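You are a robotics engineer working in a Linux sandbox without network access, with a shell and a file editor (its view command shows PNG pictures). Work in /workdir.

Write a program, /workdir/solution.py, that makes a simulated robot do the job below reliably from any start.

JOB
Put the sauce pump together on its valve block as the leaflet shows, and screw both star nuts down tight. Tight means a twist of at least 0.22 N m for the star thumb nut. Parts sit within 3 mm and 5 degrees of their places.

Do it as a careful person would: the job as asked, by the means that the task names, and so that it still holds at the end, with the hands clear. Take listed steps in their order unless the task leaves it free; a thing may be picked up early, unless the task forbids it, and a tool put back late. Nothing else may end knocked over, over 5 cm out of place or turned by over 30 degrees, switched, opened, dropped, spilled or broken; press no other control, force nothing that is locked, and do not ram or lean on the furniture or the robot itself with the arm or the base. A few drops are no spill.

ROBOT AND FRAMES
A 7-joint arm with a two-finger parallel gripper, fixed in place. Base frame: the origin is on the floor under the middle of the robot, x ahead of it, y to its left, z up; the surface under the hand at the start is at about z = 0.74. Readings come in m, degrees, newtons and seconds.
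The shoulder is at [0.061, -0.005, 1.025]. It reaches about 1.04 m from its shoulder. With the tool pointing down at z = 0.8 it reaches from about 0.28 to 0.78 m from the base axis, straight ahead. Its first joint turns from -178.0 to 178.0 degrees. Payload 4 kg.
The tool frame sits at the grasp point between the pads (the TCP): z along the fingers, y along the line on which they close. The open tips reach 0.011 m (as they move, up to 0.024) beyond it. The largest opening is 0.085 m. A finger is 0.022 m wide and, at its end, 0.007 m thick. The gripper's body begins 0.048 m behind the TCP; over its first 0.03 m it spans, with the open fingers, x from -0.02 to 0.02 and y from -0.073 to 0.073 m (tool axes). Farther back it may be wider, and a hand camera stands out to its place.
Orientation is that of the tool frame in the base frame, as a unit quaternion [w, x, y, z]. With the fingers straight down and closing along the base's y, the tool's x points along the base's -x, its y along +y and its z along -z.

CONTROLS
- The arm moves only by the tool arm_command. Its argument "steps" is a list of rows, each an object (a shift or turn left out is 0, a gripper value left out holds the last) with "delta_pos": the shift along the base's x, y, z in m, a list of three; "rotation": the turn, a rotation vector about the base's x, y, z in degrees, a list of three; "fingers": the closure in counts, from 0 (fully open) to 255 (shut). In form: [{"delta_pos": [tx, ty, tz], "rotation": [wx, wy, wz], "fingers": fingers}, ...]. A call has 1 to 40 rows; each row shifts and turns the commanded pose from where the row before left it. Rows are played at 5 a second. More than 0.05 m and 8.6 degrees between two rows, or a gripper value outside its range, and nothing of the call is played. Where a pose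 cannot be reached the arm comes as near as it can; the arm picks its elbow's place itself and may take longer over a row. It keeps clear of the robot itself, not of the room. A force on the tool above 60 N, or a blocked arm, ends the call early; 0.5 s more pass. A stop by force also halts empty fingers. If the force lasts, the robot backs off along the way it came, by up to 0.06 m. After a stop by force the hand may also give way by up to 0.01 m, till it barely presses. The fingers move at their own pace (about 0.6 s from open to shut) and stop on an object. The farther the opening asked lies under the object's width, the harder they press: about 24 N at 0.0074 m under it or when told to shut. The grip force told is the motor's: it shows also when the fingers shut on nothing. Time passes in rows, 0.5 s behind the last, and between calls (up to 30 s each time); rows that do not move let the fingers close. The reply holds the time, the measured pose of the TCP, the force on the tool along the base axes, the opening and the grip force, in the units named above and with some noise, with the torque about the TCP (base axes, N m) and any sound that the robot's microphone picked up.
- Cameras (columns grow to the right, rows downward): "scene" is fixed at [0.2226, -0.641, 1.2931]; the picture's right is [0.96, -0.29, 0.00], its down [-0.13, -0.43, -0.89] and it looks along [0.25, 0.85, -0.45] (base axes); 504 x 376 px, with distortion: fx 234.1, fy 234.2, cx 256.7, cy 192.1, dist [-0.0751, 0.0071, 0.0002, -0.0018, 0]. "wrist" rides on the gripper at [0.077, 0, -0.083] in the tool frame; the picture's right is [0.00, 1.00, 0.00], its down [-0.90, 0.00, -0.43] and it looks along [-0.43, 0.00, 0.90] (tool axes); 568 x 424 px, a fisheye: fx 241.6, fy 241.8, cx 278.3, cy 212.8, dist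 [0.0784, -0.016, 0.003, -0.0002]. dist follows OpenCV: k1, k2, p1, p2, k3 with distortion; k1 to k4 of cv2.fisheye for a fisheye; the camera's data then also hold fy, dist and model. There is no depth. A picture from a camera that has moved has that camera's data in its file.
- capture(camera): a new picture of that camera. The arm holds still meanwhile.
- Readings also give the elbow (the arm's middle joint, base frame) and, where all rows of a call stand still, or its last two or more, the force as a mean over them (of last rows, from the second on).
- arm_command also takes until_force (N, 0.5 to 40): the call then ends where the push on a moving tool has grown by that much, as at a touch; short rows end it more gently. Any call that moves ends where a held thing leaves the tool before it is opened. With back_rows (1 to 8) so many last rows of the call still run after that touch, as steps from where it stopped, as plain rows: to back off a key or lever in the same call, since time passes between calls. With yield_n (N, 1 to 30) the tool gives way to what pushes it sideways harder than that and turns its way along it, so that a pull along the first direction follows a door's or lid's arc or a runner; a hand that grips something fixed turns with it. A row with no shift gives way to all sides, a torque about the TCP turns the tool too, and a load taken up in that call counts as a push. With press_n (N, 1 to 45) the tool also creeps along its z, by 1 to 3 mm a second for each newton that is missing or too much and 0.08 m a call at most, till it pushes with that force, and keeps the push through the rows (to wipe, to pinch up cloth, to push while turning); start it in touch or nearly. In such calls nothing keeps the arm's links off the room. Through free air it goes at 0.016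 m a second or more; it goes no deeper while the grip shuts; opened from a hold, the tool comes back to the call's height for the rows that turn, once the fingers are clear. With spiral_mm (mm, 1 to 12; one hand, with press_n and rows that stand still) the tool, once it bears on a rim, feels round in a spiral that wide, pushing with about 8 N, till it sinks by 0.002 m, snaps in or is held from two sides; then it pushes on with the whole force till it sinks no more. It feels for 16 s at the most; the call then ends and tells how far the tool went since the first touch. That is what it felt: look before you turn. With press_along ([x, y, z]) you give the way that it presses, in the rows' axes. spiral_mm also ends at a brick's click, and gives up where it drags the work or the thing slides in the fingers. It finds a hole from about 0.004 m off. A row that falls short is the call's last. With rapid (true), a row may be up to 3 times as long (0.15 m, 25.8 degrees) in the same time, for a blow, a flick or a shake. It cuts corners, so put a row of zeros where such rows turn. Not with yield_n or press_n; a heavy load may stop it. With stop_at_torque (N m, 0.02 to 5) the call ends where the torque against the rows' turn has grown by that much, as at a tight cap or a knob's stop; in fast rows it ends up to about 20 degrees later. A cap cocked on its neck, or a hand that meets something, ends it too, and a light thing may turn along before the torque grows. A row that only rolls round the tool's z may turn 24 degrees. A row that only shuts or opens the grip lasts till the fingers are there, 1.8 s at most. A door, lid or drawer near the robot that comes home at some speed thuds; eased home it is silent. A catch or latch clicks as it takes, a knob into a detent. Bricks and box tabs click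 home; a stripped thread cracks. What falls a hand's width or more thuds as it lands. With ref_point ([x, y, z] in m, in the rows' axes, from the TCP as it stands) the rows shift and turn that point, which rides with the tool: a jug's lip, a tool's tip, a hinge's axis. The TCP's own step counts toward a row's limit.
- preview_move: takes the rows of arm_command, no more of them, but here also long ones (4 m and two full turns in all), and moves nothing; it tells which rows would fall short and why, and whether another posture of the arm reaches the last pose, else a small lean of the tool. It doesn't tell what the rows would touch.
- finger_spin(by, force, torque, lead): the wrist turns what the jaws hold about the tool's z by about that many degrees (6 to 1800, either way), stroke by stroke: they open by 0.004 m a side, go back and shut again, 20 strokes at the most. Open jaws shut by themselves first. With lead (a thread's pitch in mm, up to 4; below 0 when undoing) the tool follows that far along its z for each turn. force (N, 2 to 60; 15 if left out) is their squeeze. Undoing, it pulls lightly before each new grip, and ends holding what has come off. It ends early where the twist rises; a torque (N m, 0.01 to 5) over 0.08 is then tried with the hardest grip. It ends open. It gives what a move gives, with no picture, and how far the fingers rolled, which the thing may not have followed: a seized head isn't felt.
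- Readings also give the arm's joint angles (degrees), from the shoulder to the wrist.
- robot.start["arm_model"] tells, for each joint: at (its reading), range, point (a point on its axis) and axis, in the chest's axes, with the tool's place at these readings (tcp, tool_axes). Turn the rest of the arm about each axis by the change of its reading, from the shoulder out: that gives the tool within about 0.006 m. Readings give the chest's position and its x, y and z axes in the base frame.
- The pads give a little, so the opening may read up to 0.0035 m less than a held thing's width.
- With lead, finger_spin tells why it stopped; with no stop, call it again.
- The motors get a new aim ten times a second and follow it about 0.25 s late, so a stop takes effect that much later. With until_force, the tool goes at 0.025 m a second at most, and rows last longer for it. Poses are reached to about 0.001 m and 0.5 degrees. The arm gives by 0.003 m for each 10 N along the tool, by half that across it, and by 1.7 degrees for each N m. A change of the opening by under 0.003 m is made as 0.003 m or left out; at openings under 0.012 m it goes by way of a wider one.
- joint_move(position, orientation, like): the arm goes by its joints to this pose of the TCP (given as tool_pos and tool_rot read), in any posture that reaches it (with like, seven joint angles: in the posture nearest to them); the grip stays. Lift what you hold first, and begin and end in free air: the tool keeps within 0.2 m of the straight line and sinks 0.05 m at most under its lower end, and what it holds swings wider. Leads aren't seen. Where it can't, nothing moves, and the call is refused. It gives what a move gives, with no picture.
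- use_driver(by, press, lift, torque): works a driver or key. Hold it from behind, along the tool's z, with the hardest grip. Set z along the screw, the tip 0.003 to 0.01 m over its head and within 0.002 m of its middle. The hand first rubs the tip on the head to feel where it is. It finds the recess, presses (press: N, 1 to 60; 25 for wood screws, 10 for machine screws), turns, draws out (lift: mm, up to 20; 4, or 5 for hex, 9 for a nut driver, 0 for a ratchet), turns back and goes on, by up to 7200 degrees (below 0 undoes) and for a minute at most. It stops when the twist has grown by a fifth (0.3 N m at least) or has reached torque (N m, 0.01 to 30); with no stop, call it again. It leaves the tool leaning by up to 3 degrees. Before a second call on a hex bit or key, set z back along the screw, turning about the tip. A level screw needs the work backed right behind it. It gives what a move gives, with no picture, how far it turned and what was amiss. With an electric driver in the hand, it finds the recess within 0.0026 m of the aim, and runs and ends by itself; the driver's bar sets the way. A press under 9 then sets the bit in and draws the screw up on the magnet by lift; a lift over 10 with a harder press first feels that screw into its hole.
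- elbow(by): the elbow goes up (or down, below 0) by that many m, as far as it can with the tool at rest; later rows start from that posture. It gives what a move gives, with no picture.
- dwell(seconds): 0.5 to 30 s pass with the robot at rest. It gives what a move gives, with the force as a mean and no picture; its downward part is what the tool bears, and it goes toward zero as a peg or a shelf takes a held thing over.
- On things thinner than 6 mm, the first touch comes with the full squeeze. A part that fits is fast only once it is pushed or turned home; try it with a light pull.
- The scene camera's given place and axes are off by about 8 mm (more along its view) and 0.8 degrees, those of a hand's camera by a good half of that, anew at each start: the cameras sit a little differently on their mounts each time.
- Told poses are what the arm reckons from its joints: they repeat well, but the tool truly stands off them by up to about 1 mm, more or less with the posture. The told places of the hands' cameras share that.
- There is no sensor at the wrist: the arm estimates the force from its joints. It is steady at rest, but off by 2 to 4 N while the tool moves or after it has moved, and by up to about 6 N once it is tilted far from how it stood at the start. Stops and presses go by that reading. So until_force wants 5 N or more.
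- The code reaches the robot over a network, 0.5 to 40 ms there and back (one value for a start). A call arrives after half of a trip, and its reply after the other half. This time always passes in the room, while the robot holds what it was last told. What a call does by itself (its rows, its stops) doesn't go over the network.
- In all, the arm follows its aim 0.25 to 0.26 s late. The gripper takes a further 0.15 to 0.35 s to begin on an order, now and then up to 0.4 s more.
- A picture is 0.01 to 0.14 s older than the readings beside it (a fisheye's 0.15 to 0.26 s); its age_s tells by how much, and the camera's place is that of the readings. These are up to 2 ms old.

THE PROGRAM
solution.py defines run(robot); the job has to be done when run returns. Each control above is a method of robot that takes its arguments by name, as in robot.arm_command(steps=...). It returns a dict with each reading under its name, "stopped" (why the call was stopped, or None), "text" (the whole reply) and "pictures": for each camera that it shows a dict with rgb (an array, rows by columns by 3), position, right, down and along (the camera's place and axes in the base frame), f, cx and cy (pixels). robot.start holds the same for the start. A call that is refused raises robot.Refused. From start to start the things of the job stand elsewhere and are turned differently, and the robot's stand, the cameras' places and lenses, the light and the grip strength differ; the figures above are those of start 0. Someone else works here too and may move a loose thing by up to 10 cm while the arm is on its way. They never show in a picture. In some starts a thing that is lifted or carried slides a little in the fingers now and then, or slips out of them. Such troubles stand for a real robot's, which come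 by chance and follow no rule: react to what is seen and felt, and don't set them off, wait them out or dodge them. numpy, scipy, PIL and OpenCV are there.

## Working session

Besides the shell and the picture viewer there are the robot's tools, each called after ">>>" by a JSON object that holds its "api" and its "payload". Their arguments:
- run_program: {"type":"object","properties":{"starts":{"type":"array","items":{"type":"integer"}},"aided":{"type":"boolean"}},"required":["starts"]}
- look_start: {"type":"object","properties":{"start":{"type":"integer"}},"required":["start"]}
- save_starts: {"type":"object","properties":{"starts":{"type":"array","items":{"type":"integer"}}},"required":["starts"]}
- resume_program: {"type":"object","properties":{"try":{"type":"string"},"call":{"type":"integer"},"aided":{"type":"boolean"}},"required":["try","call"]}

Start 0 reads:
time_s: 0.0
tool_pos: [0.4464, -0.1111, 1.1306]
tool_rot: [0.0, 0.0, 1.0, 0.0]
ft_force: [0.0, 0.0, 0.0]
wrist_torque: [0.0, 0.0, 0.0]
opening: 0.0853
grip_force: 0.2
joint angles: [8.4, 12.7, 32.6, 78.2, -6.8, 91.2, -156.5]
elbow: [0.155, 0.0079, 1.4352]
chest position: [-0.0001, -0.0, 1.025]
chest axes: [[1.0, 0.0, 0.0], [0.0, 1.0, 0.0], [0.0, 0.0, 1.0]]
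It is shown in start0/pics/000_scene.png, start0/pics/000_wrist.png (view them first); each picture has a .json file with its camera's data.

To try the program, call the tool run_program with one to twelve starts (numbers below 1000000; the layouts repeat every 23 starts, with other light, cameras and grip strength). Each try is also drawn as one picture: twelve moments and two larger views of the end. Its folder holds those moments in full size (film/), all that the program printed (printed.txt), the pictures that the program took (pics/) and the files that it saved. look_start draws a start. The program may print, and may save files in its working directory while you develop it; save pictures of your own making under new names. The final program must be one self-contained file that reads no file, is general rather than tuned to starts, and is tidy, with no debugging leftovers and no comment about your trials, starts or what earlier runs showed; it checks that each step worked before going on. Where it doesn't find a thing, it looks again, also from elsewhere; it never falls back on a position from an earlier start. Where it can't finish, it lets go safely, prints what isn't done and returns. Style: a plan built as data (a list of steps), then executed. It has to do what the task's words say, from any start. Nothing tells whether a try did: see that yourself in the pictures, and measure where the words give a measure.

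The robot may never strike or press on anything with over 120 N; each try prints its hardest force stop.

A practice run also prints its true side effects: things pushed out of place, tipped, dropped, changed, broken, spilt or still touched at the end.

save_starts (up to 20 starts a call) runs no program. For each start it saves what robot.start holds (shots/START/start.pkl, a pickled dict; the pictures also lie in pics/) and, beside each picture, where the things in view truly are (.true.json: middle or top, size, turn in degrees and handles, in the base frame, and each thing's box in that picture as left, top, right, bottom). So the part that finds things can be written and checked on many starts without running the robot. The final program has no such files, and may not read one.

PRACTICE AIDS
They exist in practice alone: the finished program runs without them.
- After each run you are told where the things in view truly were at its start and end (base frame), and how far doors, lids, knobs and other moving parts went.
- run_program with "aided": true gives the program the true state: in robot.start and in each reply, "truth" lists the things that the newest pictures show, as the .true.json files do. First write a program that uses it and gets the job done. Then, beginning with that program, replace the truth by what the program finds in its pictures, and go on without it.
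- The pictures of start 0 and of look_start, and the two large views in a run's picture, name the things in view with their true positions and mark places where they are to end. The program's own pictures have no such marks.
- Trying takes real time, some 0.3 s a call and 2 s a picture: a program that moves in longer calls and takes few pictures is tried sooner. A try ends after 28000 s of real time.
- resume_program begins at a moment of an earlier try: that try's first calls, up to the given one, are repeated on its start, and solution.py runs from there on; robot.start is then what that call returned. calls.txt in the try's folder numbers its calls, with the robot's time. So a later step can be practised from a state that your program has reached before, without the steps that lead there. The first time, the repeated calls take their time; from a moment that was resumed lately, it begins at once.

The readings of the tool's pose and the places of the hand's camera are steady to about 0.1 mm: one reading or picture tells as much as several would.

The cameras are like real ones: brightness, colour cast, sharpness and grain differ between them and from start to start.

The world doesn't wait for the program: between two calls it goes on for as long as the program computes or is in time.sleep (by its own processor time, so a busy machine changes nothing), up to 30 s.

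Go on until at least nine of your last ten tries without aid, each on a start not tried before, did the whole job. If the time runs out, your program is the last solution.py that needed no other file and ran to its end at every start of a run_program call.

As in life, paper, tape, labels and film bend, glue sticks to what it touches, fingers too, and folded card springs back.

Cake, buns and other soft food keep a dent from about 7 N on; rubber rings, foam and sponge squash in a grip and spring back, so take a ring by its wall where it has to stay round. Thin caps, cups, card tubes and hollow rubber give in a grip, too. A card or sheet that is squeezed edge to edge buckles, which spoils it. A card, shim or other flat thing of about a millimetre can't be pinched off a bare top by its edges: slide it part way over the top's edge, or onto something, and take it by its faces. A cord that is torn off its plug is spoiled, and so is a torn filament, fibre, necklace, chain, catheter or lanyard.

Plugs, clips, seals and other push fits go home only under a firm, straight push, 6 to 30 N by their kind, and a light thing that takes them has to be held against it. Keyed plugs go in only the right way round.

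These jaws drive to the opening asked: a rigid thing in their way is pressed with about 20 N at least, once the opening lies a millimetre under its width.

```bash
cd /workdir; ls -laR . | head -50; cat start0/pics/*.json; nproc; free -g; python3 -V
```

```text
.:
total 16
drwxr-xr-x  4 agent agent 4096 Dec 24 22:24 .
drwxr-xr-x 22 root  root  4096 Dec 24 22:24 ..
drwxr-xr-x  2 agent agent 4096 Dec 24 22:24 pics
drwxr-xr-x  3 agent agent 4096 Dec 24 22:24 start0

./pics:
total 8
drwxr-xr-x 2 agent agent 4096 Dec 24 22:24 .
drwxr-xr-x 4 agent agent 4096 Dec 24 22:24 ..

./start0:
total 12
drwxr-xr-x 3 agent agent 4096 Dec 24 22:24 .
drwxr-xr-x 4 agent agent 4096 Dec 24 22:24 ..
drwxr-xr-x 2 agent agent 4096 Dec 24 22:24 pics

./start0/pics:
total 704
drwxr-xr-x 2 agent agent   4096 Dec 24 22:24 .
drwxr-xr-x 3 agent agent   4096 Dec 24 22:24 ..
-rw-r--r-- 1 agent agent    277 Jan  1  1970 000_scene.json
-rw-r--r-- 1 agent agent 326108 Jan  1  1970 000_scene.png
-rw-r--r-- 1 agent agent    271 Jan  1  1970 000_wrist.json
-rw-r--r-- 1 agent agent 376060 Jan  1  1970 000_wrist.png
{"position": [0.2226, -0.641, 1.2931], "right": [0.9583, -0.2857, 0.0], "down": [-0.1292, -0.4334, -0.8919], "along": [0.2548, 0.8547, -0.4522], "f": 234.1, "cx": 256.7, "cy": 192.1, "fy": 234.2, "dist": [-0.0751, 0.0071, 0.0002, -0.0018, 0], "model": "radial", "age_s": 0.102}{"position": [0.3695, -0.1117, 1.2124], "right": [-0.0016, 1.0, -0.0012], "down": [0.9028, 0.002, 0.4301], "along": [0.4301, -0.0004, -0.9028], "f": 241.6, "cx": 278.3, "cy": 212.8, "fy": 241.8, "dist": [0.0784, -0.016, 0.003, -0.0002], "model": "fisheye", "age_s": 0.23}2
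               total        used        free      shared  buff/cache   available
Mem:               3           0           3           0           0           3
Swap:              0           0           0
Python 3.13.15
```

View /workdir/start0/pics/000_scene.png

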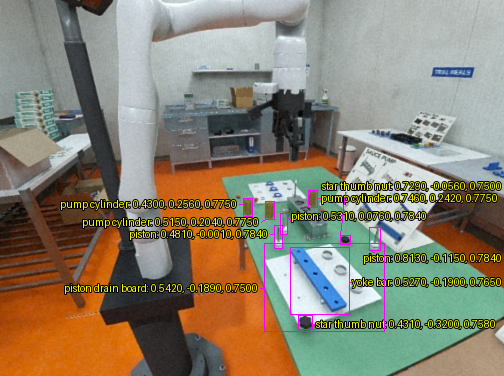

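View /workdir/start0/pics/000_wrist.png

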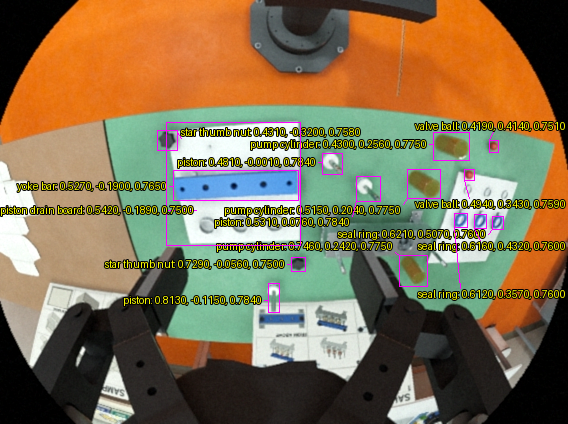

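>>> {"api": "save_starts", "payload": {"starts": [0,1,2,3,4,5,6,7,8,9,10,11,12,13,14,15,16,17,18,19]}}

```text
shots/0: start.pkl, pics/000_scene.true.json, pics/000_wrist.true.json
shots/1: start.pkl, pics/000_scene.true.json, pics/000_wrist.true.json
shots/2: start.pkl, pics/000_scene.true.json, pics/000_wrist.true.json
shots/3: start.pkl, pics/000_scene.true.json, pics/000_wrist.true.json
shots/4: start.pkl, pics/000_scene.true.json, pics/000_wrist.true.json
shots/5: start.pkl, pics/000_scene.true.json, pics/000_wrist.true.json
shots/6: start.pkl, pics/000_scene.true.json, pics/000_wrist.true.json
shots/7: start.pkl, pics/000_scene.true.json, pics/000_wrist.true.json
shots/8: start.pkl, pics/000_scene.true.json, pics/000_wrist.true.json
shots/9: start.pkl, pics/000_scene.true.json, pics/000_wrist.true.json
shots/10: start.pkl, pics/000_scene.true.json, pics/000_wrist.true.json
shots/11: start.pkl, pics/000_scene.true.json, pics/000_wrist.true.json
shots/12: start.pkl, pics/000_scene.true.json, pics/000_wrist.true.json
shots/13: start.pkl, pics/000_scene.true.json, pics/000_wrist.true.json
shots/14: start.pkl, pics/000_scene.true.json, pics/000_wrist.true.json
shots/15: start.pkl, pics/000_scene.true.json, pics/000_wrist.true.json
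shots/16: start.pkl, pics/000_scene.true.json, pics/000_wrist.true.json
shots/17: start.pkl, pics/000_scene.true.json, pics/000_wrist.true.json
shots/18: start.pkl, pics/000_scene.true.json, pics/000_wrist.true.json
shots/19: start.pkl, pics/000_scene.true.json, pics/000_wrist.true.json
```

>>> {"api": "save_starts", "payload": {"starts": [20,21,22]}}

```text
shots/20: start.pkl, pics/000_scene.true.json, pics/000_wrist.true.json
shots/21: start.pkl, pics/000_scene.true.json, pics/000_wrist.true.json
shots/22: start.pkl, pics/000_scene.true.json, pics/000_wrist.true.json
```

```bash
cd /workdir; ls -R shots/0; python3 -c "
import json,pickle
for c in ['wrist','scene']:
    d=json.load(open(f'shots/0/pics/000_{c}.true.json'))
    print(type(d))
    for t in (d if isinstance(d,list) else d.items()): print(t)
s=pickle.load(open('shots/0/start.pkl','rb'))
for k,v in s.items():
    if k!='pictures': print(k,v)
for k,v in s['pictures'].items():
    print(k,{a:b for a,b in v.items() if a!='rgb'})
"; pip list 2>/dev/null
```

```text
shots/0:
pics
start.pkl

shots/0/pics:
000_scene.json
000_scene.png
000_scene.true.json
000_wrist.json
000_wrist.png
000_wrist.true.json
<class 'dict'>
('time_s', 0.0)
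('things', [{'name': 'valve ball', 'centre': [0.419, 0.414, 0.751], 'size': [0.022, 0.022, 0.022], 'yaw': 83.0, 'tilt': 0, 'foot_top_z': [0.74, 0.762], 'box': [489, 140, 498, 152]}, {'name': 'seal ring', 'centre': [0.621, 0.507, 0.76], 'size': [0.039, 0.039, 0.005], 'yaw': 86.0, 'tilt': 0, 'foot_top_z': [0.758, 0.763], 'box': [492, 216, 503, 229]}, {'name': 'pump cylinder', 'centre': [0.43, 0.256, 0.775], 'size': [0.04, 0.04, 0.07], 'yaw': -104.0, 'tilt': 0, 'foot_top_z': [0.74, 0.81], 'box': [433, 132, 469, 160]}, {'name': 'piston', 'centre': [0.481, -0.001, 0.784], 'size': [0.031, 0.031, 0.089], 'yaw': 176.0, 'tilt': 0, 'foot_top_z': [0.74, 0.829], 'box': [322, 153, 342, 174]}, {'name': 'valve ball', 'centre': [0.494, 0.343, 0.759], 'size': [0.022, 0.022, 0.022], 'yaw': 117.0, 'tilt': 0, 'foot_top_z': [0.748, 0.77], 'box': [464, 169, 474, 180]}, {'name': 'seal ring', 'centre': [0.616, 0.432, 0.76], 'size': [0.039, 0.039, 0.005], 'yaw': 86.0, 'tilt': 0, 'foot_top_z': [0.758, 0.763], 'box': [474, 214, 486, 228]}, {'name': 'pump cylinder', 'centre': [0.515, 0.204, 0.775], 'size': [0.04, 0.04, 0.07], 'yaw': -122.0, 'tilt': 0, 'foot_top_z': [0.74, 0.81], 'box': [407, 169, 440, 198]}, {'name': 'piston', 'centre': [0.531, 0.076, 0.784], 'size': [0.031, 0.031, 0.089], 'yaw': -159.0, 'tilt': 0, 'foot_top_z': [0.74, 0.829], 'box': [356, 176, 380, 201]}, {'name': 'seal ring', 'centre': [0.612, 0.357, 0.76], 'size': [0.039, 0.039, 0.005], 'yaw': 86.0, 'tilt': 0, 'foot_top_z': [0.758, 0.763], 'box': [454, 213, 467, 227]}, {'name': 'pump cylinder', 'centre': [0.746, 0.242, 0.775], 'size': [0.04, 0.04, 0.07], 'yaw': 21.0, 'tilt': 0, 'foot_top_z': [0.74, 0.81], 'box': [399, 255, 427, 286]}, {'name': 'piston', 'centre': [0.813, -0.115, 0.784], 'size': [0.031, 0.031, 0.089], 'yaw': -96.0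, 'tilt': 0, 'foot_top_z': [0.74, 0.829], 'box': [268, 283, 279, 312]}, {'name': 'yoke bar', 'centre': [0.527, -0.19, 0.765], 'size': [0.248, 0.046, 0.014], 'yaw': -88.0, 'tilt': 0, 'foot_top_z': [0.758, 0.772], 'box': [173, 170, 298, 200]}, {'name': 'star thumb nut', 'centre': [0.729, -0.056, 0.75], 'size': [0.034, 0.029, 0.02], 'yaw': 40.0, 'tilt': 0, 'foot_top_z': [0.74, 0.76], 'box': [291, 257, 305, 271]}, {'name': 'star thumb nut', 'centre': [0.431, -0.32, 0.758], 'size': [0.034, 0.029, 0.02], 'yaw': -137.0, 'tilt': 0, 'foot_top_z': [0.748, 0.768], 'box': [157, 130, 177, 150]}, {'name': 'piston drain board', 'centre': [0.542, -0.189, 0.75], 'size': [0.26, 0.26, 0.02], 'yaw': -88.0, 'tilt': 0, 'foot_top_z': [0.74, 0.76], 'box': [166, 122, 300, 245]}])
<class 'dict'>
('time_s', 0.0)
('things', [{'name': 'valve ball', 'centre': [0.419, 0.414, 0.751], 'size': [0.022, 0.022, 0.022], 'yaw': 83.0, 'tilt': 0, 'foot_top_z': [0.74, 0.762]}, {'name': 'seal ring', 'centre': [0.621, 0.507, 0.76], 'size': [0.039, 0.039, 0.005], 'yaw': 86.0, 'tilt': 0, 'foot_top_z': [0.758, 0.763]}, {'name': 'pump cylinder', 'centre': [0.43, 0.256, 0.775], 'size': [0.04, 0.04, 0.07], 'yaw': -104.0, 'tilt': 0, 'foot_top_z': [0.74, 0.81], 'box': [243, 198, 252, 216]}, {'name': 'piston', 'centre': [0.481, -0.001, 0.784], 'size': [0.031, 0.031, 0.089], 'yaw': 176.0, 'tilt': 0, 'foot_top_z': [0.74, 0.829], 'box': [274, 225, 282, 248]}, {'name': 'valve ball', 'centre': [0.494, 0.343, 0.759], 'size': [0.022, 0.022, 0.022], 'yaw': 117.0, 'tilt': 0, 'foot_top_z': [0.748, 0.77]}, {'name': 'seal ring', 'centre': [0.616, 0.432, 0.76], 'size': [0.039, 0.039, 0.005], 'yaw': 86.0, 'tilt': 0, 'foot_top_z': [0.758, 0.763]}, {'name': 'pump cylinder', 'centre': [0.515, 0.204, 0.775], 'size': [0.04, 0.04, 0.07], 'yaw':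 -122.0, 'tilt': 0, 'foot_top_z': [0.74, 0.81], 'box': [265, 201, 274, 219]}, {'name': 'piston', 'centre': [0.531, 0.076, 0.784], 'size': [0.031, 0.031, 0.089], 'yaw': -159.0, 'tilt': 0, 'foot_top_z': [0.74, 0.829], 'box': [280, 213, 287, 234]}, {'name': 'seal ring', 'centre': [0.612, 0.357, 0.76], 'size': [0.039, 0.039, 0.005], 'yaw': 86.0, 'tilt': 0, 'foot_top_z': [0.758, 0.763]}, {'name': 'pump cylinder', 'centre': [0.746, 0.242, 0.775], 'size': [0.04, 0.04, 0.07], 'yaw': 21.0, 'tilt': 0, 'foot_top_z': [0.74, 0.81], 'box': [308, 190, 317, 207]}, {'name': 'piston', 'centre': [0.813, -0.115, 0.784], 'size': [0.031, 0.031, 0.089], 'yaw': -96.0, 'tilt': 0, 'foot_top_z': [0.74, 0.829], 'box': [369, 227, 380, 250]}, {'name': 'yoke bar', 'centre': [0.527, -0.19, 0.765], 'size': [0.248, 0.046, 0.014], 'yaw': -88.0, 'tilt': 0, 'foot_top_z': [0.758, 0.772], 'box': [290, 247, 349, 314]}, {'name': 'star thumb nut', 'centre': [0.729, -0.056, 0.75], 'size': [0.034, 0.029, 0.02], 'yaw': 40.0, 'tilt': 0, 'foot_top_z': [0.74, 0.76], 'box': [340, 235, 350, 244]}, {'name': 'star thumb nut', 'centre': [0.431, -0.32, 0.758], 'size': [0.034, 0.029, 0.02], 'yaw': -137.0, 'tilt': 0, 'foot_top_z': [0.748, 0.768], 'box': [298, 315, 312, 329]}, {'name': 'piston drain board', 'centre': [0.542, -0.189, 0.75], 'size': [0.26, 0.26, 0.02], 'yaw': -88.0, 'tilt': 0, 'foot_top_z': [0.74, 0.76], 'box': [264, 243, 384, 331]}])
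stopped None
text time_s: 0.0
tool_pos: [0.4464, -0.1111, 1.1306]
tool_rot: [0.0, 0.0, 1.0, 0.0]
ft_force: [0.0, 0.0, 0.0]
wrist_torque: [0.0, 0.0, 0.0]
opening: 0.0853
grip_force: 0.2
joint angles: [8.4, 12.7, 32.6, 78.2, -6.8, 91.2, -156.5]
elbow: [0.155, 0.0079, 1.4352]
chest position: [-0.0001, -0.0, 1.025]
chest axes: [[1.0, 0.0, 0.0], [0.0, 1.0, 0.0], [0.0, 0.0, 1.0]]
time_s 0.0
tool_pos [0.4464, -0.1111, 1.1306]
tool_rot [0.0, 0.0, 1.0, 0.0]
ft_force [0.0, 0.0, 0.0]
wrist_torque [0.0, 0.0, 0.0]
opening 0.0853
grip_force 0.2
joint angles [8.4, 12.7, 32.6, 78.2, -6.8, 91.2, -156.5]
elbow [0.155, 0.0079, 1.4352]
chest position [-0.0001, -0.0, 1.025]
chest axes [[1.0, 0.0, 0.0], [0.0, 1.0, 0.0], [0.0, 0.0, 1.0]]
arm_model {'at': [8.44, 12.66, 32.62, 78.15, -6.76, 91.16, -156.55], 'range': [[-175.0, 175.0], [-126.0, 126.0], [-175.0, 175.0], [2.0, 145.0], [-175.0, 175.0], [-117.0, 117.0], [-175.0, 175.0]], 'point': [[0.06, 0.0, -0.1284], [0.0608, -0.0053, 0.0], [0.1073, -0.0049, 0.2053], [0.1555, 0.0077, 0.4098], [0.3492, -0.0693, 0.4131], [0.4465, -0.1112, 0.4152], [0.4465, -0.1111, 0.2477]], 'axis': [[0.0, 0.0, 1.0], [-0.1468, 0.9892, 0.0], [-0.2168, -0.0322, -0.9757], [0.3967, 0.9103, -0.1182], [-0.9175, 0.3972, -0.0196], [0.3973, 0.9177, -0.0004], [0.0007, 0.0002, 1.0]], 'slides': [False, False, False, False, False, False, False], 'tcp': [0.4464, -0.1111, 0.1057], 'tool_axes': [[-1.0, -0.0007, 0.0007], [-0.0007, 1.0, -0.0002], [-0.0007, -0.0002, -1.0]]}
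scene {'position': array([ 0.2226, -0.641 ,  1.2931]), 'right': array([ 0.9583, -0.2857,  0.    ]), 'down': array([-0.1292, -0.4334, -0.8919]), 'along': array([ 0.2548,  0.8547, -0.4522]), 'f': 234.1, 'cx': 256.7, 'cy': 192.1, 'fy': 234.2, 'dist': array([-0.0751,  0.0071,  0.0002, -0.0018,  0.    ]), 'model': 'radial', 'age_s': 0.102}
wrist {'position': array([ 0.3695, -0.1117,  1.2124]), 'right': array([-0.0016,  1.    , -0.0012]), 'down': array([0.9028, 0.002 , 0.4301]), 'along': array([ 4.301e-01, -4.000e-04, -9.028e-01]), 'f': 241.6, 'cx': 278.3, 'cy': 212.8, 'fy': 241.8, 'dist': array([ 0.0784, -0.016 ,  0.003 , -0.0002]), 'model': 'fisheye', 'age_s': 0.23}
```

```bash
cd /workdir; mkdir -p dev view; python3 -c "
from PIL import Image
im=Image.open('shots/0/pics/000_wrist.png'); im.resize((im.width*3,im.height*3),Image.LANCZOS).save('view/a.png')
im=Image.open('shots/0/pics/000_scene.png').crop((220,120,504,376)); im.resize((im.width*5,im.height*5),Image.LANCZOS).save('view/b.png')
"
```

```text
(no output)
```

View /workdir/view/a.png

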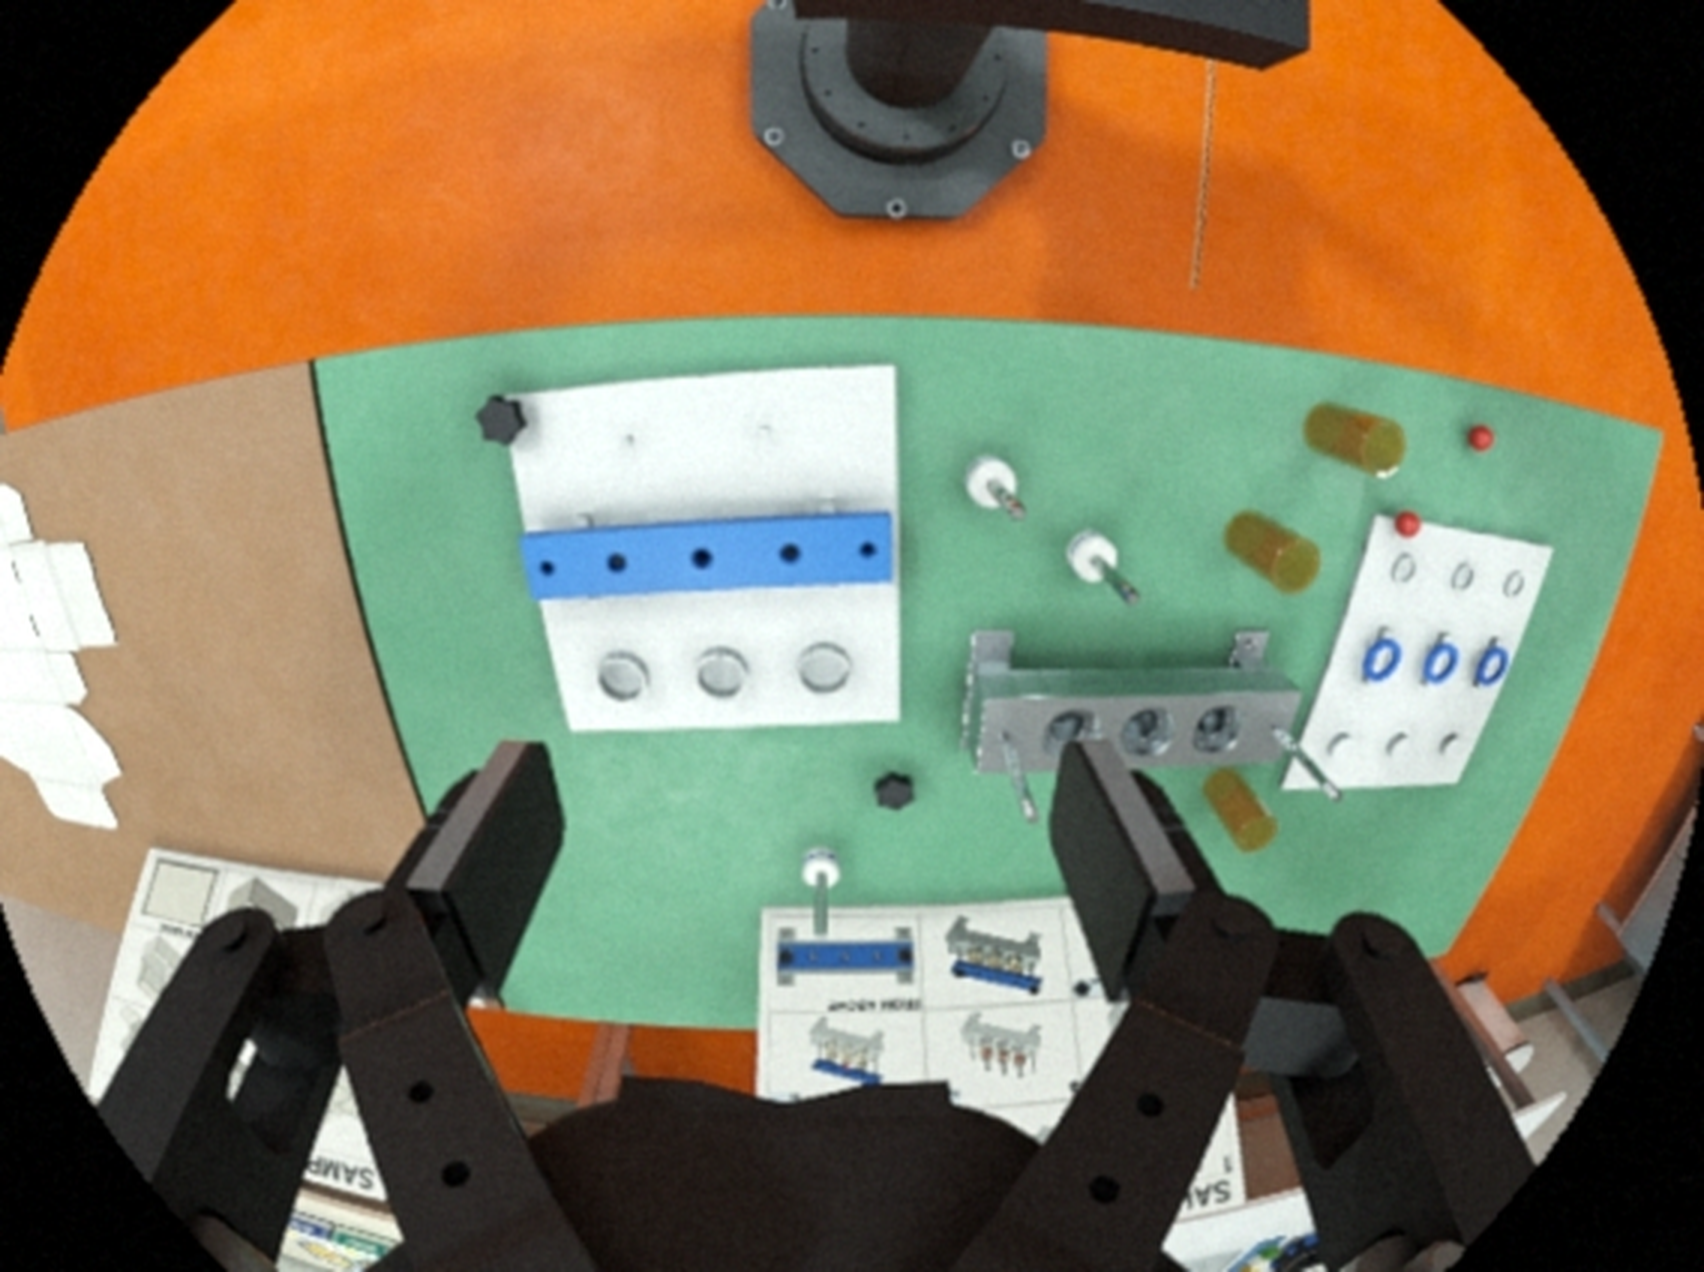

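View /workdir/view/b.png

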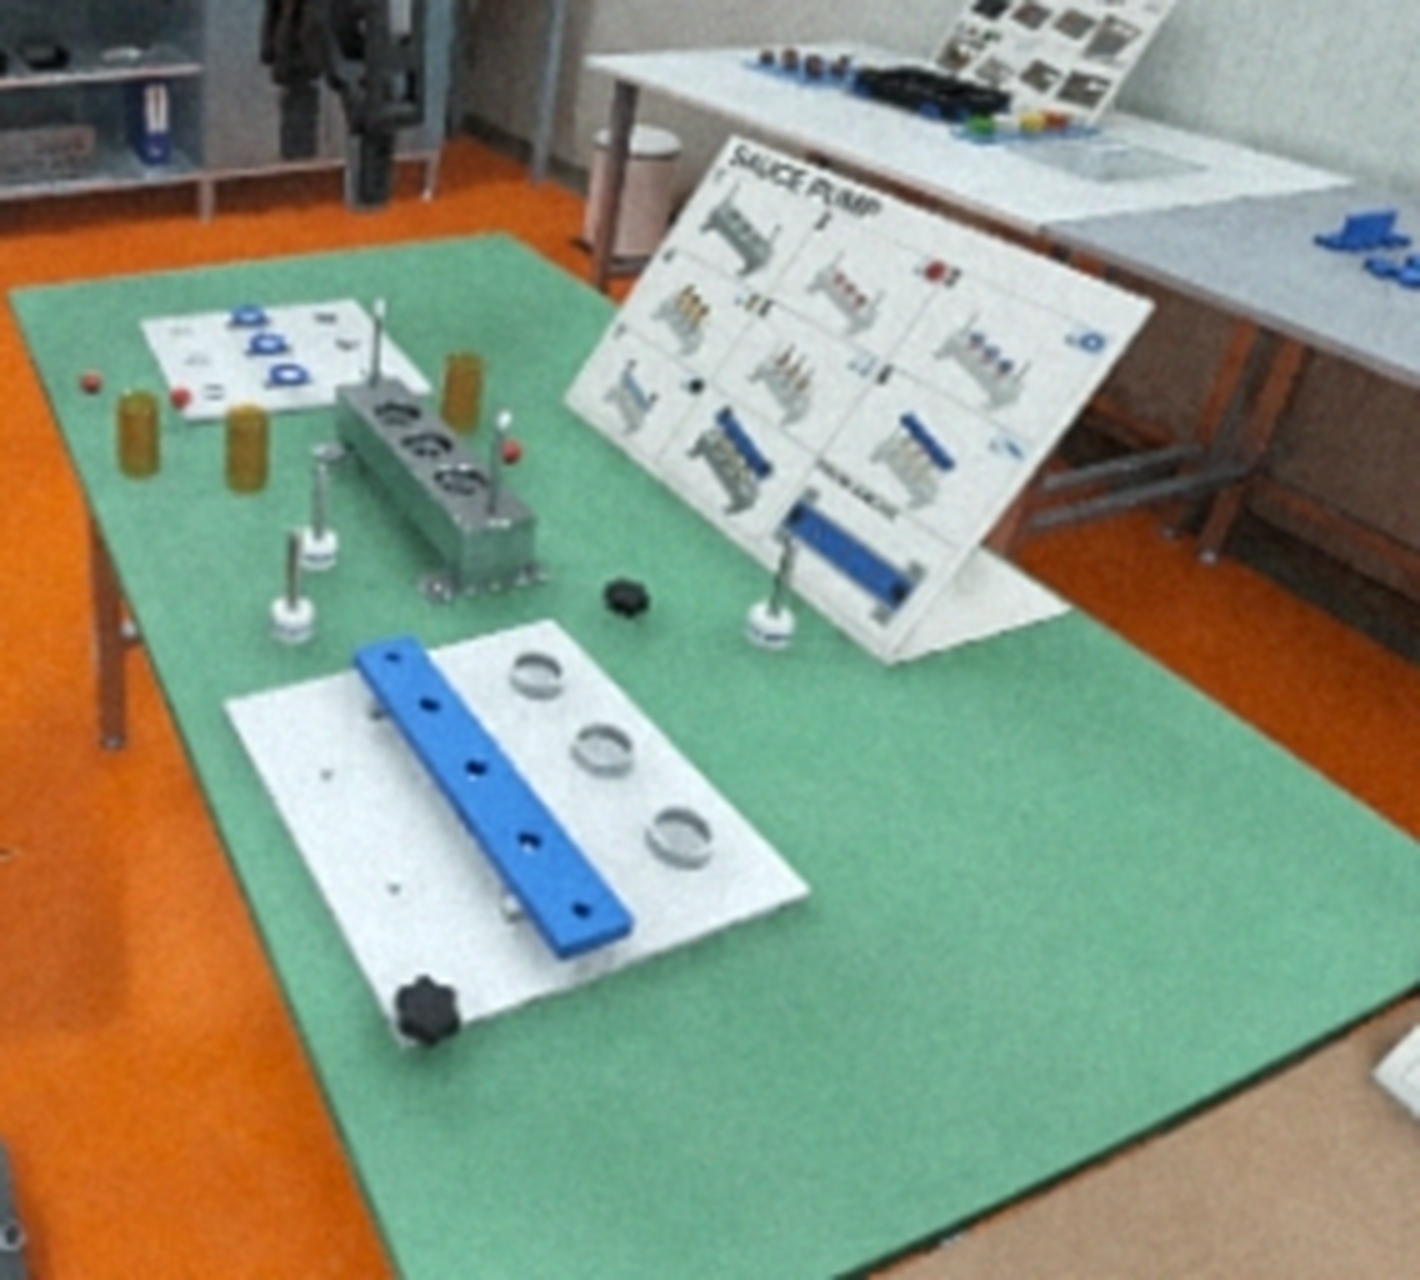

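```bash
cd /workdir; python3 -c "
from PIL import Image,ImageDraw
for n,rng in enumerate([range(1,7),range(7,13),range(13,19),range(19,23)]):
    M=Image.new('RGB',(568*3,424*4),'black')
    for k,s in enumerate(rng):
        a=Image.open(f'shots/{s}/pics/000_wrist.png'); b=Image.open(f'shots/{s}/pics/000_scene.png')
        ImageDraw.Draw(a).text((5,5),str(s),fill='yellow')
        M.paste(a.resize((568,424)),((k%3)*568,(k//3)*848)); M.paste(b.resize((568,424)),((k%3)*568,(k//3)*848+424))
    M.save(f'view/m{n}.png')
"
python3 -c "
import json,pickle,collections
for s in range(23):
    st=pickle.load(open(f'/workdir/shots/{s}/start.pkl','rb'))
    T={}
    for c in ['wrist','scene']:
        d=json.load(open(f'/workdir/shots/{s}/pics/000_{c}.true.json'))
        for t in d['things']: T[(t['name'],tuple(t['centre']))]=t
    print(s,st['tool_pos'],st['tool_rot'],st['chest position'],st['pictures']['wrist']['rgb'].shape,st['pictures']['wrist']['f'],st['pictures']['scene']['position'],dict(collections.Counter(k[0] for k in T)))
"
```

```text
0 [0.4464, -0.1111, 1.1306] [0.0, 0.0, 1.0, 0.0] [-0.0001, -0.0, 1.025] (424, 568, 3) 241.6 [ 0.2226 -0.641   1.2931] {'valve ball': 2, 'seal ring': 3, 'pump cylinder': 3, 'piston': 3, 'yoke bar': 1, 'star thumb nut': 2, 'piston drain board': 1}
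1 [0.4911, 0.0548, 1.0488] [0.0, 0.001, 1.0, 0.0] [-0.0, 0.0002, 1.0248] (424, 568, 3) 241.6 [0.3982 0.496  1.4489] {'valve ball': 3, 'seal ring': 3, 'pump cylinder': 3, 'piston': 3, 'yoke bar': 1, 'star thumb nut': 2, 'piston drain board': 1}
2 [0.3528, 0.1309, 1.139] [0.0, 0.0, 1.0, 0.0] [-0.0, 0.0, 1.025] (424, 568, 3) 241.6 [ 0.4016 -0.6422  1.4515] {'valve ball': 3, 'seal ring': 3, 'pump cylinder': 3, 'piston': 3, 'yoke bar': 1, 'star thumb nut': 2}
3 [0.4368, 0.3235, 1.0725] [0.001, -0.001, 1.0, 0.0] [-0.0001, -0.0, 1.0248] (424, 568, 3) 241.6 [0.225  0.4967 1.2898] {'valve ball': 3, 'seal ring': 3, 'pump cylinder': 3, 'piston': 3, 'yoke bar': 1, 'star thumb nut': 2, 'seal drain board': 1}
4 [0.4583, -0.0377, 1.1087] [0.0, 0.0, 1.0, 0.0] [0.0001, -0.0001, 1.0248] (424, 568, 3) 241.6 [ 0.4054 -0.6434  1.4522] {'valve ball': 3, 'seal ring': 3, 'pump cylinder': 3, 'piston': 3, 'yoke bar': 1, 'star thumb nut': 2, 'piston drain board': 1}
5 [0.374, 0.0431, 1.1532] [0.0, -0.001, 1.0, 0.001] [0.0001, 0.0, 1.0248] (424, 568, 3) 241.6 [ 0.219  -0.6429  1.4507] {'seal ring': 3, 'pump cylinder': 3, 'piston': 3, 'valve ball': 2, 'yoke bar': 1, 'star thumb nut': 2}
6 [0.4408, 0.2587, 1.0693] [0.0, 0.0, 1.0, 0.0] [-0.0, -0.0001, 1.0248] (424, 568, 3) 241.6 [ 0.4021 -0.4934  1.4505] {'valve ball': 3, 'seal ring': 3, 'pump cylinder': 3, 'piston': 3, 'yoke bar': 1, 'star thumb nut': 2, 'seal drain board': 1}
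7 [0.0448, -0.3735, 1.0777] [0.0, -0.001, 1.0, 0.001] [-0.0001, 0.0, 1.0249] (424, 568, 3) 241.6 [ 0.3978 -0.4971  1.4485] {'valve ball': 3, 'seal ring': 3, 'pump cylinder': 3, 'piston': 3, 'yoke bar': 1, 'star thumb nut': 2, 'piston drain board': 1}
8 [0.3762, -0.0169, 1.1494] [0.001, 0.0, 1.0, 0.0] [-0.0001, -0.0, 1.0249] (424, 568, 3) 241.6 [ 0.3964 -0.6382  1.2909] {'valve ball': 2, 'seal ring': 3, 'pump cylinder': 3, 'piston': 3, 'yoke bar': 1, 'star thumb nut': 2, 'piston drain board': 1}
9 [0.4449, -0.1163, 1.0764] [0.0, 0.0, 1.0, 0.0] [0.0001, -0.0001, 1.0248] (424, 568, 3) 241.6 [0.2256 0.6404 1.4404] {'valve ball': 3, 'seal ring': 3, 'pump cylinder': 3, 'piston': 3, 'yoke bar': 1, 'star thumb nut': 2}
10 [0.4731, 0.092, 1.0695] [0.0, -0.001, 1.0, 0.0] [-0.0001, 0.0001, 1.0248] (424, 568, 3) 241.6 [ 0.401  -0.6423  1.4513] {'valve ball': 3, 'seal ring': 3, 'pump cylinder': 3, 'piston': 3, 'yoke bar': 1, 'star thumb nut': 2}
11 [0.4117, 0.2048, 1.0958] [0.001, 0.0, 1.0, 0.0] [-0.0001, -0.0, 1.0248] (424, 568, 3) 241.6 [ 0.4051 -0.6441  1.4509] {'valve ball': 3, 'seal ring': 3, 'pump cylinder': 3, 'piston': 3, 'yoke bar': 1, 'star thumb nut': 2, 'seal drain board': 1}
12 [0.3282, 0.1832, 1.1455] [0.0, 0.0, 1.0, 0.0] [-0.0001, -0.0001, 1.0249] (424, 568, 3) 241.6 [ 0.4024 -0.4937  1.4503] {'seal ring': 3, 'pump cylinder': 3, 'piston': 3, 'valve ball': 2, 'yoke bar': 1, 'star thumb nut': 2}
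13 [0.5055, 0.0093, 1.0622] [0.001, 0.001, 1.0, 0.0] [0.0001, 0.0, 1.0248] (424, 568, 3) 241.6 [0.4005 0.6455 1.4489] {'valve ball': 3, 'seal ring': 3, 'pump cylinder': 3, 'piston': 3, 'yoke bar': 1, 'star thumb nut': 2, 'piston drain board': 1}
14 [0.2277, 0.399, 1.052] [0.0, 0.0, 1.0, 0.0] [0.0, 0.0, 1.0247] (424, 568, 3) 241.6 [0.3988 0.6455 1.4489] {'valve ball': 3, 'seal ring': 3, 'pump cylinder': 3, 'piston': 3, 'yoke bar': 1, 'star thumb nut': 2, 'seal drain board': 1}
15 [0.2979, -0.35, 1.0568] [0.001, 0.004, 1.0, 0.002] [-0.0002, -0.0001, 1.0248] (424, 568, 3) 241.6 [ 0.3995 -0.4957  1.2888] {'valve ball': 3, 'seal ring': 3, 'pump cylinder': 3, 'piston': 3, 'yoke bar': 1, 'star thumb nut': 2, 'piston drain board': 1}
16 [0.3457, 0.3029, 1.1025] [0.0, 0.0, 1.0, 0.0] [0.0, -0.0, 1.0247] (424, 568, 3) 241.6 [ 0.3979 -0.642   1.4519] {'valve ball': 3, 'seal ring': 3, 'pump cylinder': 3, 'piston': 3, 'yoke bar': 1, 'star thumb nut': 2, 'seal drain board': 1}
17 [0.458, 0.1232, 1.0659] [0.0, -0.001, 1.0, 0.0] [-0.0001, 0.0001, 1.025] (424, 568, 3) 241.6 [0.0585 0.6404 1.4445] {'valve ball': 3, 'seal ring': 3, 'pump cylinder': 3, 'piston': 3, 'yoke bar': 1, 'star thumb nut': 2, 'seal drain board': 1}
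18 [0.4479, -0.1051, 1.1289] [0.0, 0.0, 1.0, 0.0] [0.0, 0.0, 1.0246] (424, 568, 3) 241.6 [ 0.2237 -0.6422  1.2919] {'valve ball': 3, 'seal ring': 3, 'pump cylinder': 3, 'piston': 3, 'yoke bar': 1, 'star thumb nut': 2, 'piston drain board': 1}
19 [0.4396, 0.2925, 1.075] [0.0, 0.0, 1.0, 0.0] [0.0001, -0.0002, 1.0248] (424, 568, 3) 241.6 [ 0.4023 -0.6419  1.4521] {'valve ball': 3, 'seal ring': 3, 'pump cylinder': 3, 'piston': 3, 'yoke bar': 1, 'star thumb nut': 2, 'seal drain board': 1}
20 [0.2753, 0.2563, 1.1253] [0.0, 0.0, 1.0, 0.0] [0.0002, 0.0002, 1.0249] (424, 568, 3) 241.6 [0.4    0.496  1.4487] {'valve ball': 3, 'seal ring': 3, 'pump cylinder': 3, 'piston': 3, 'yoke bar': 1, 'star thumb nut': 2}
21 [0.4583, 0.0389, 1.0677] [0.0, 0.0, 1.0, 0.0] [-0.0, 0.0, 1.0248] (424, 568, 3) 241.6 [ 0.2258 -0.4941  1.2919] {'valve ball': 3, 'seal ring': 3, 'pump cylinder': 3, 'piston': 3, 'yoke bar': 1, 'star thumb nut': 2, 'seal drain board': 1}
22 [0.3699, 0.2797, 1.1314] [0.0, -0.001, 1.0, 0.0] [0.0, -0.0001, 1.0246] (424, 568, 3) 241.6 [ 0.3986 -0.4917  1.2922] {'valve ball': 2, 'seal ring': 3, 'pump cylinder': 3, 'piston': 3, 'yoke bar': 1, 'star thumb nut': 2}
```

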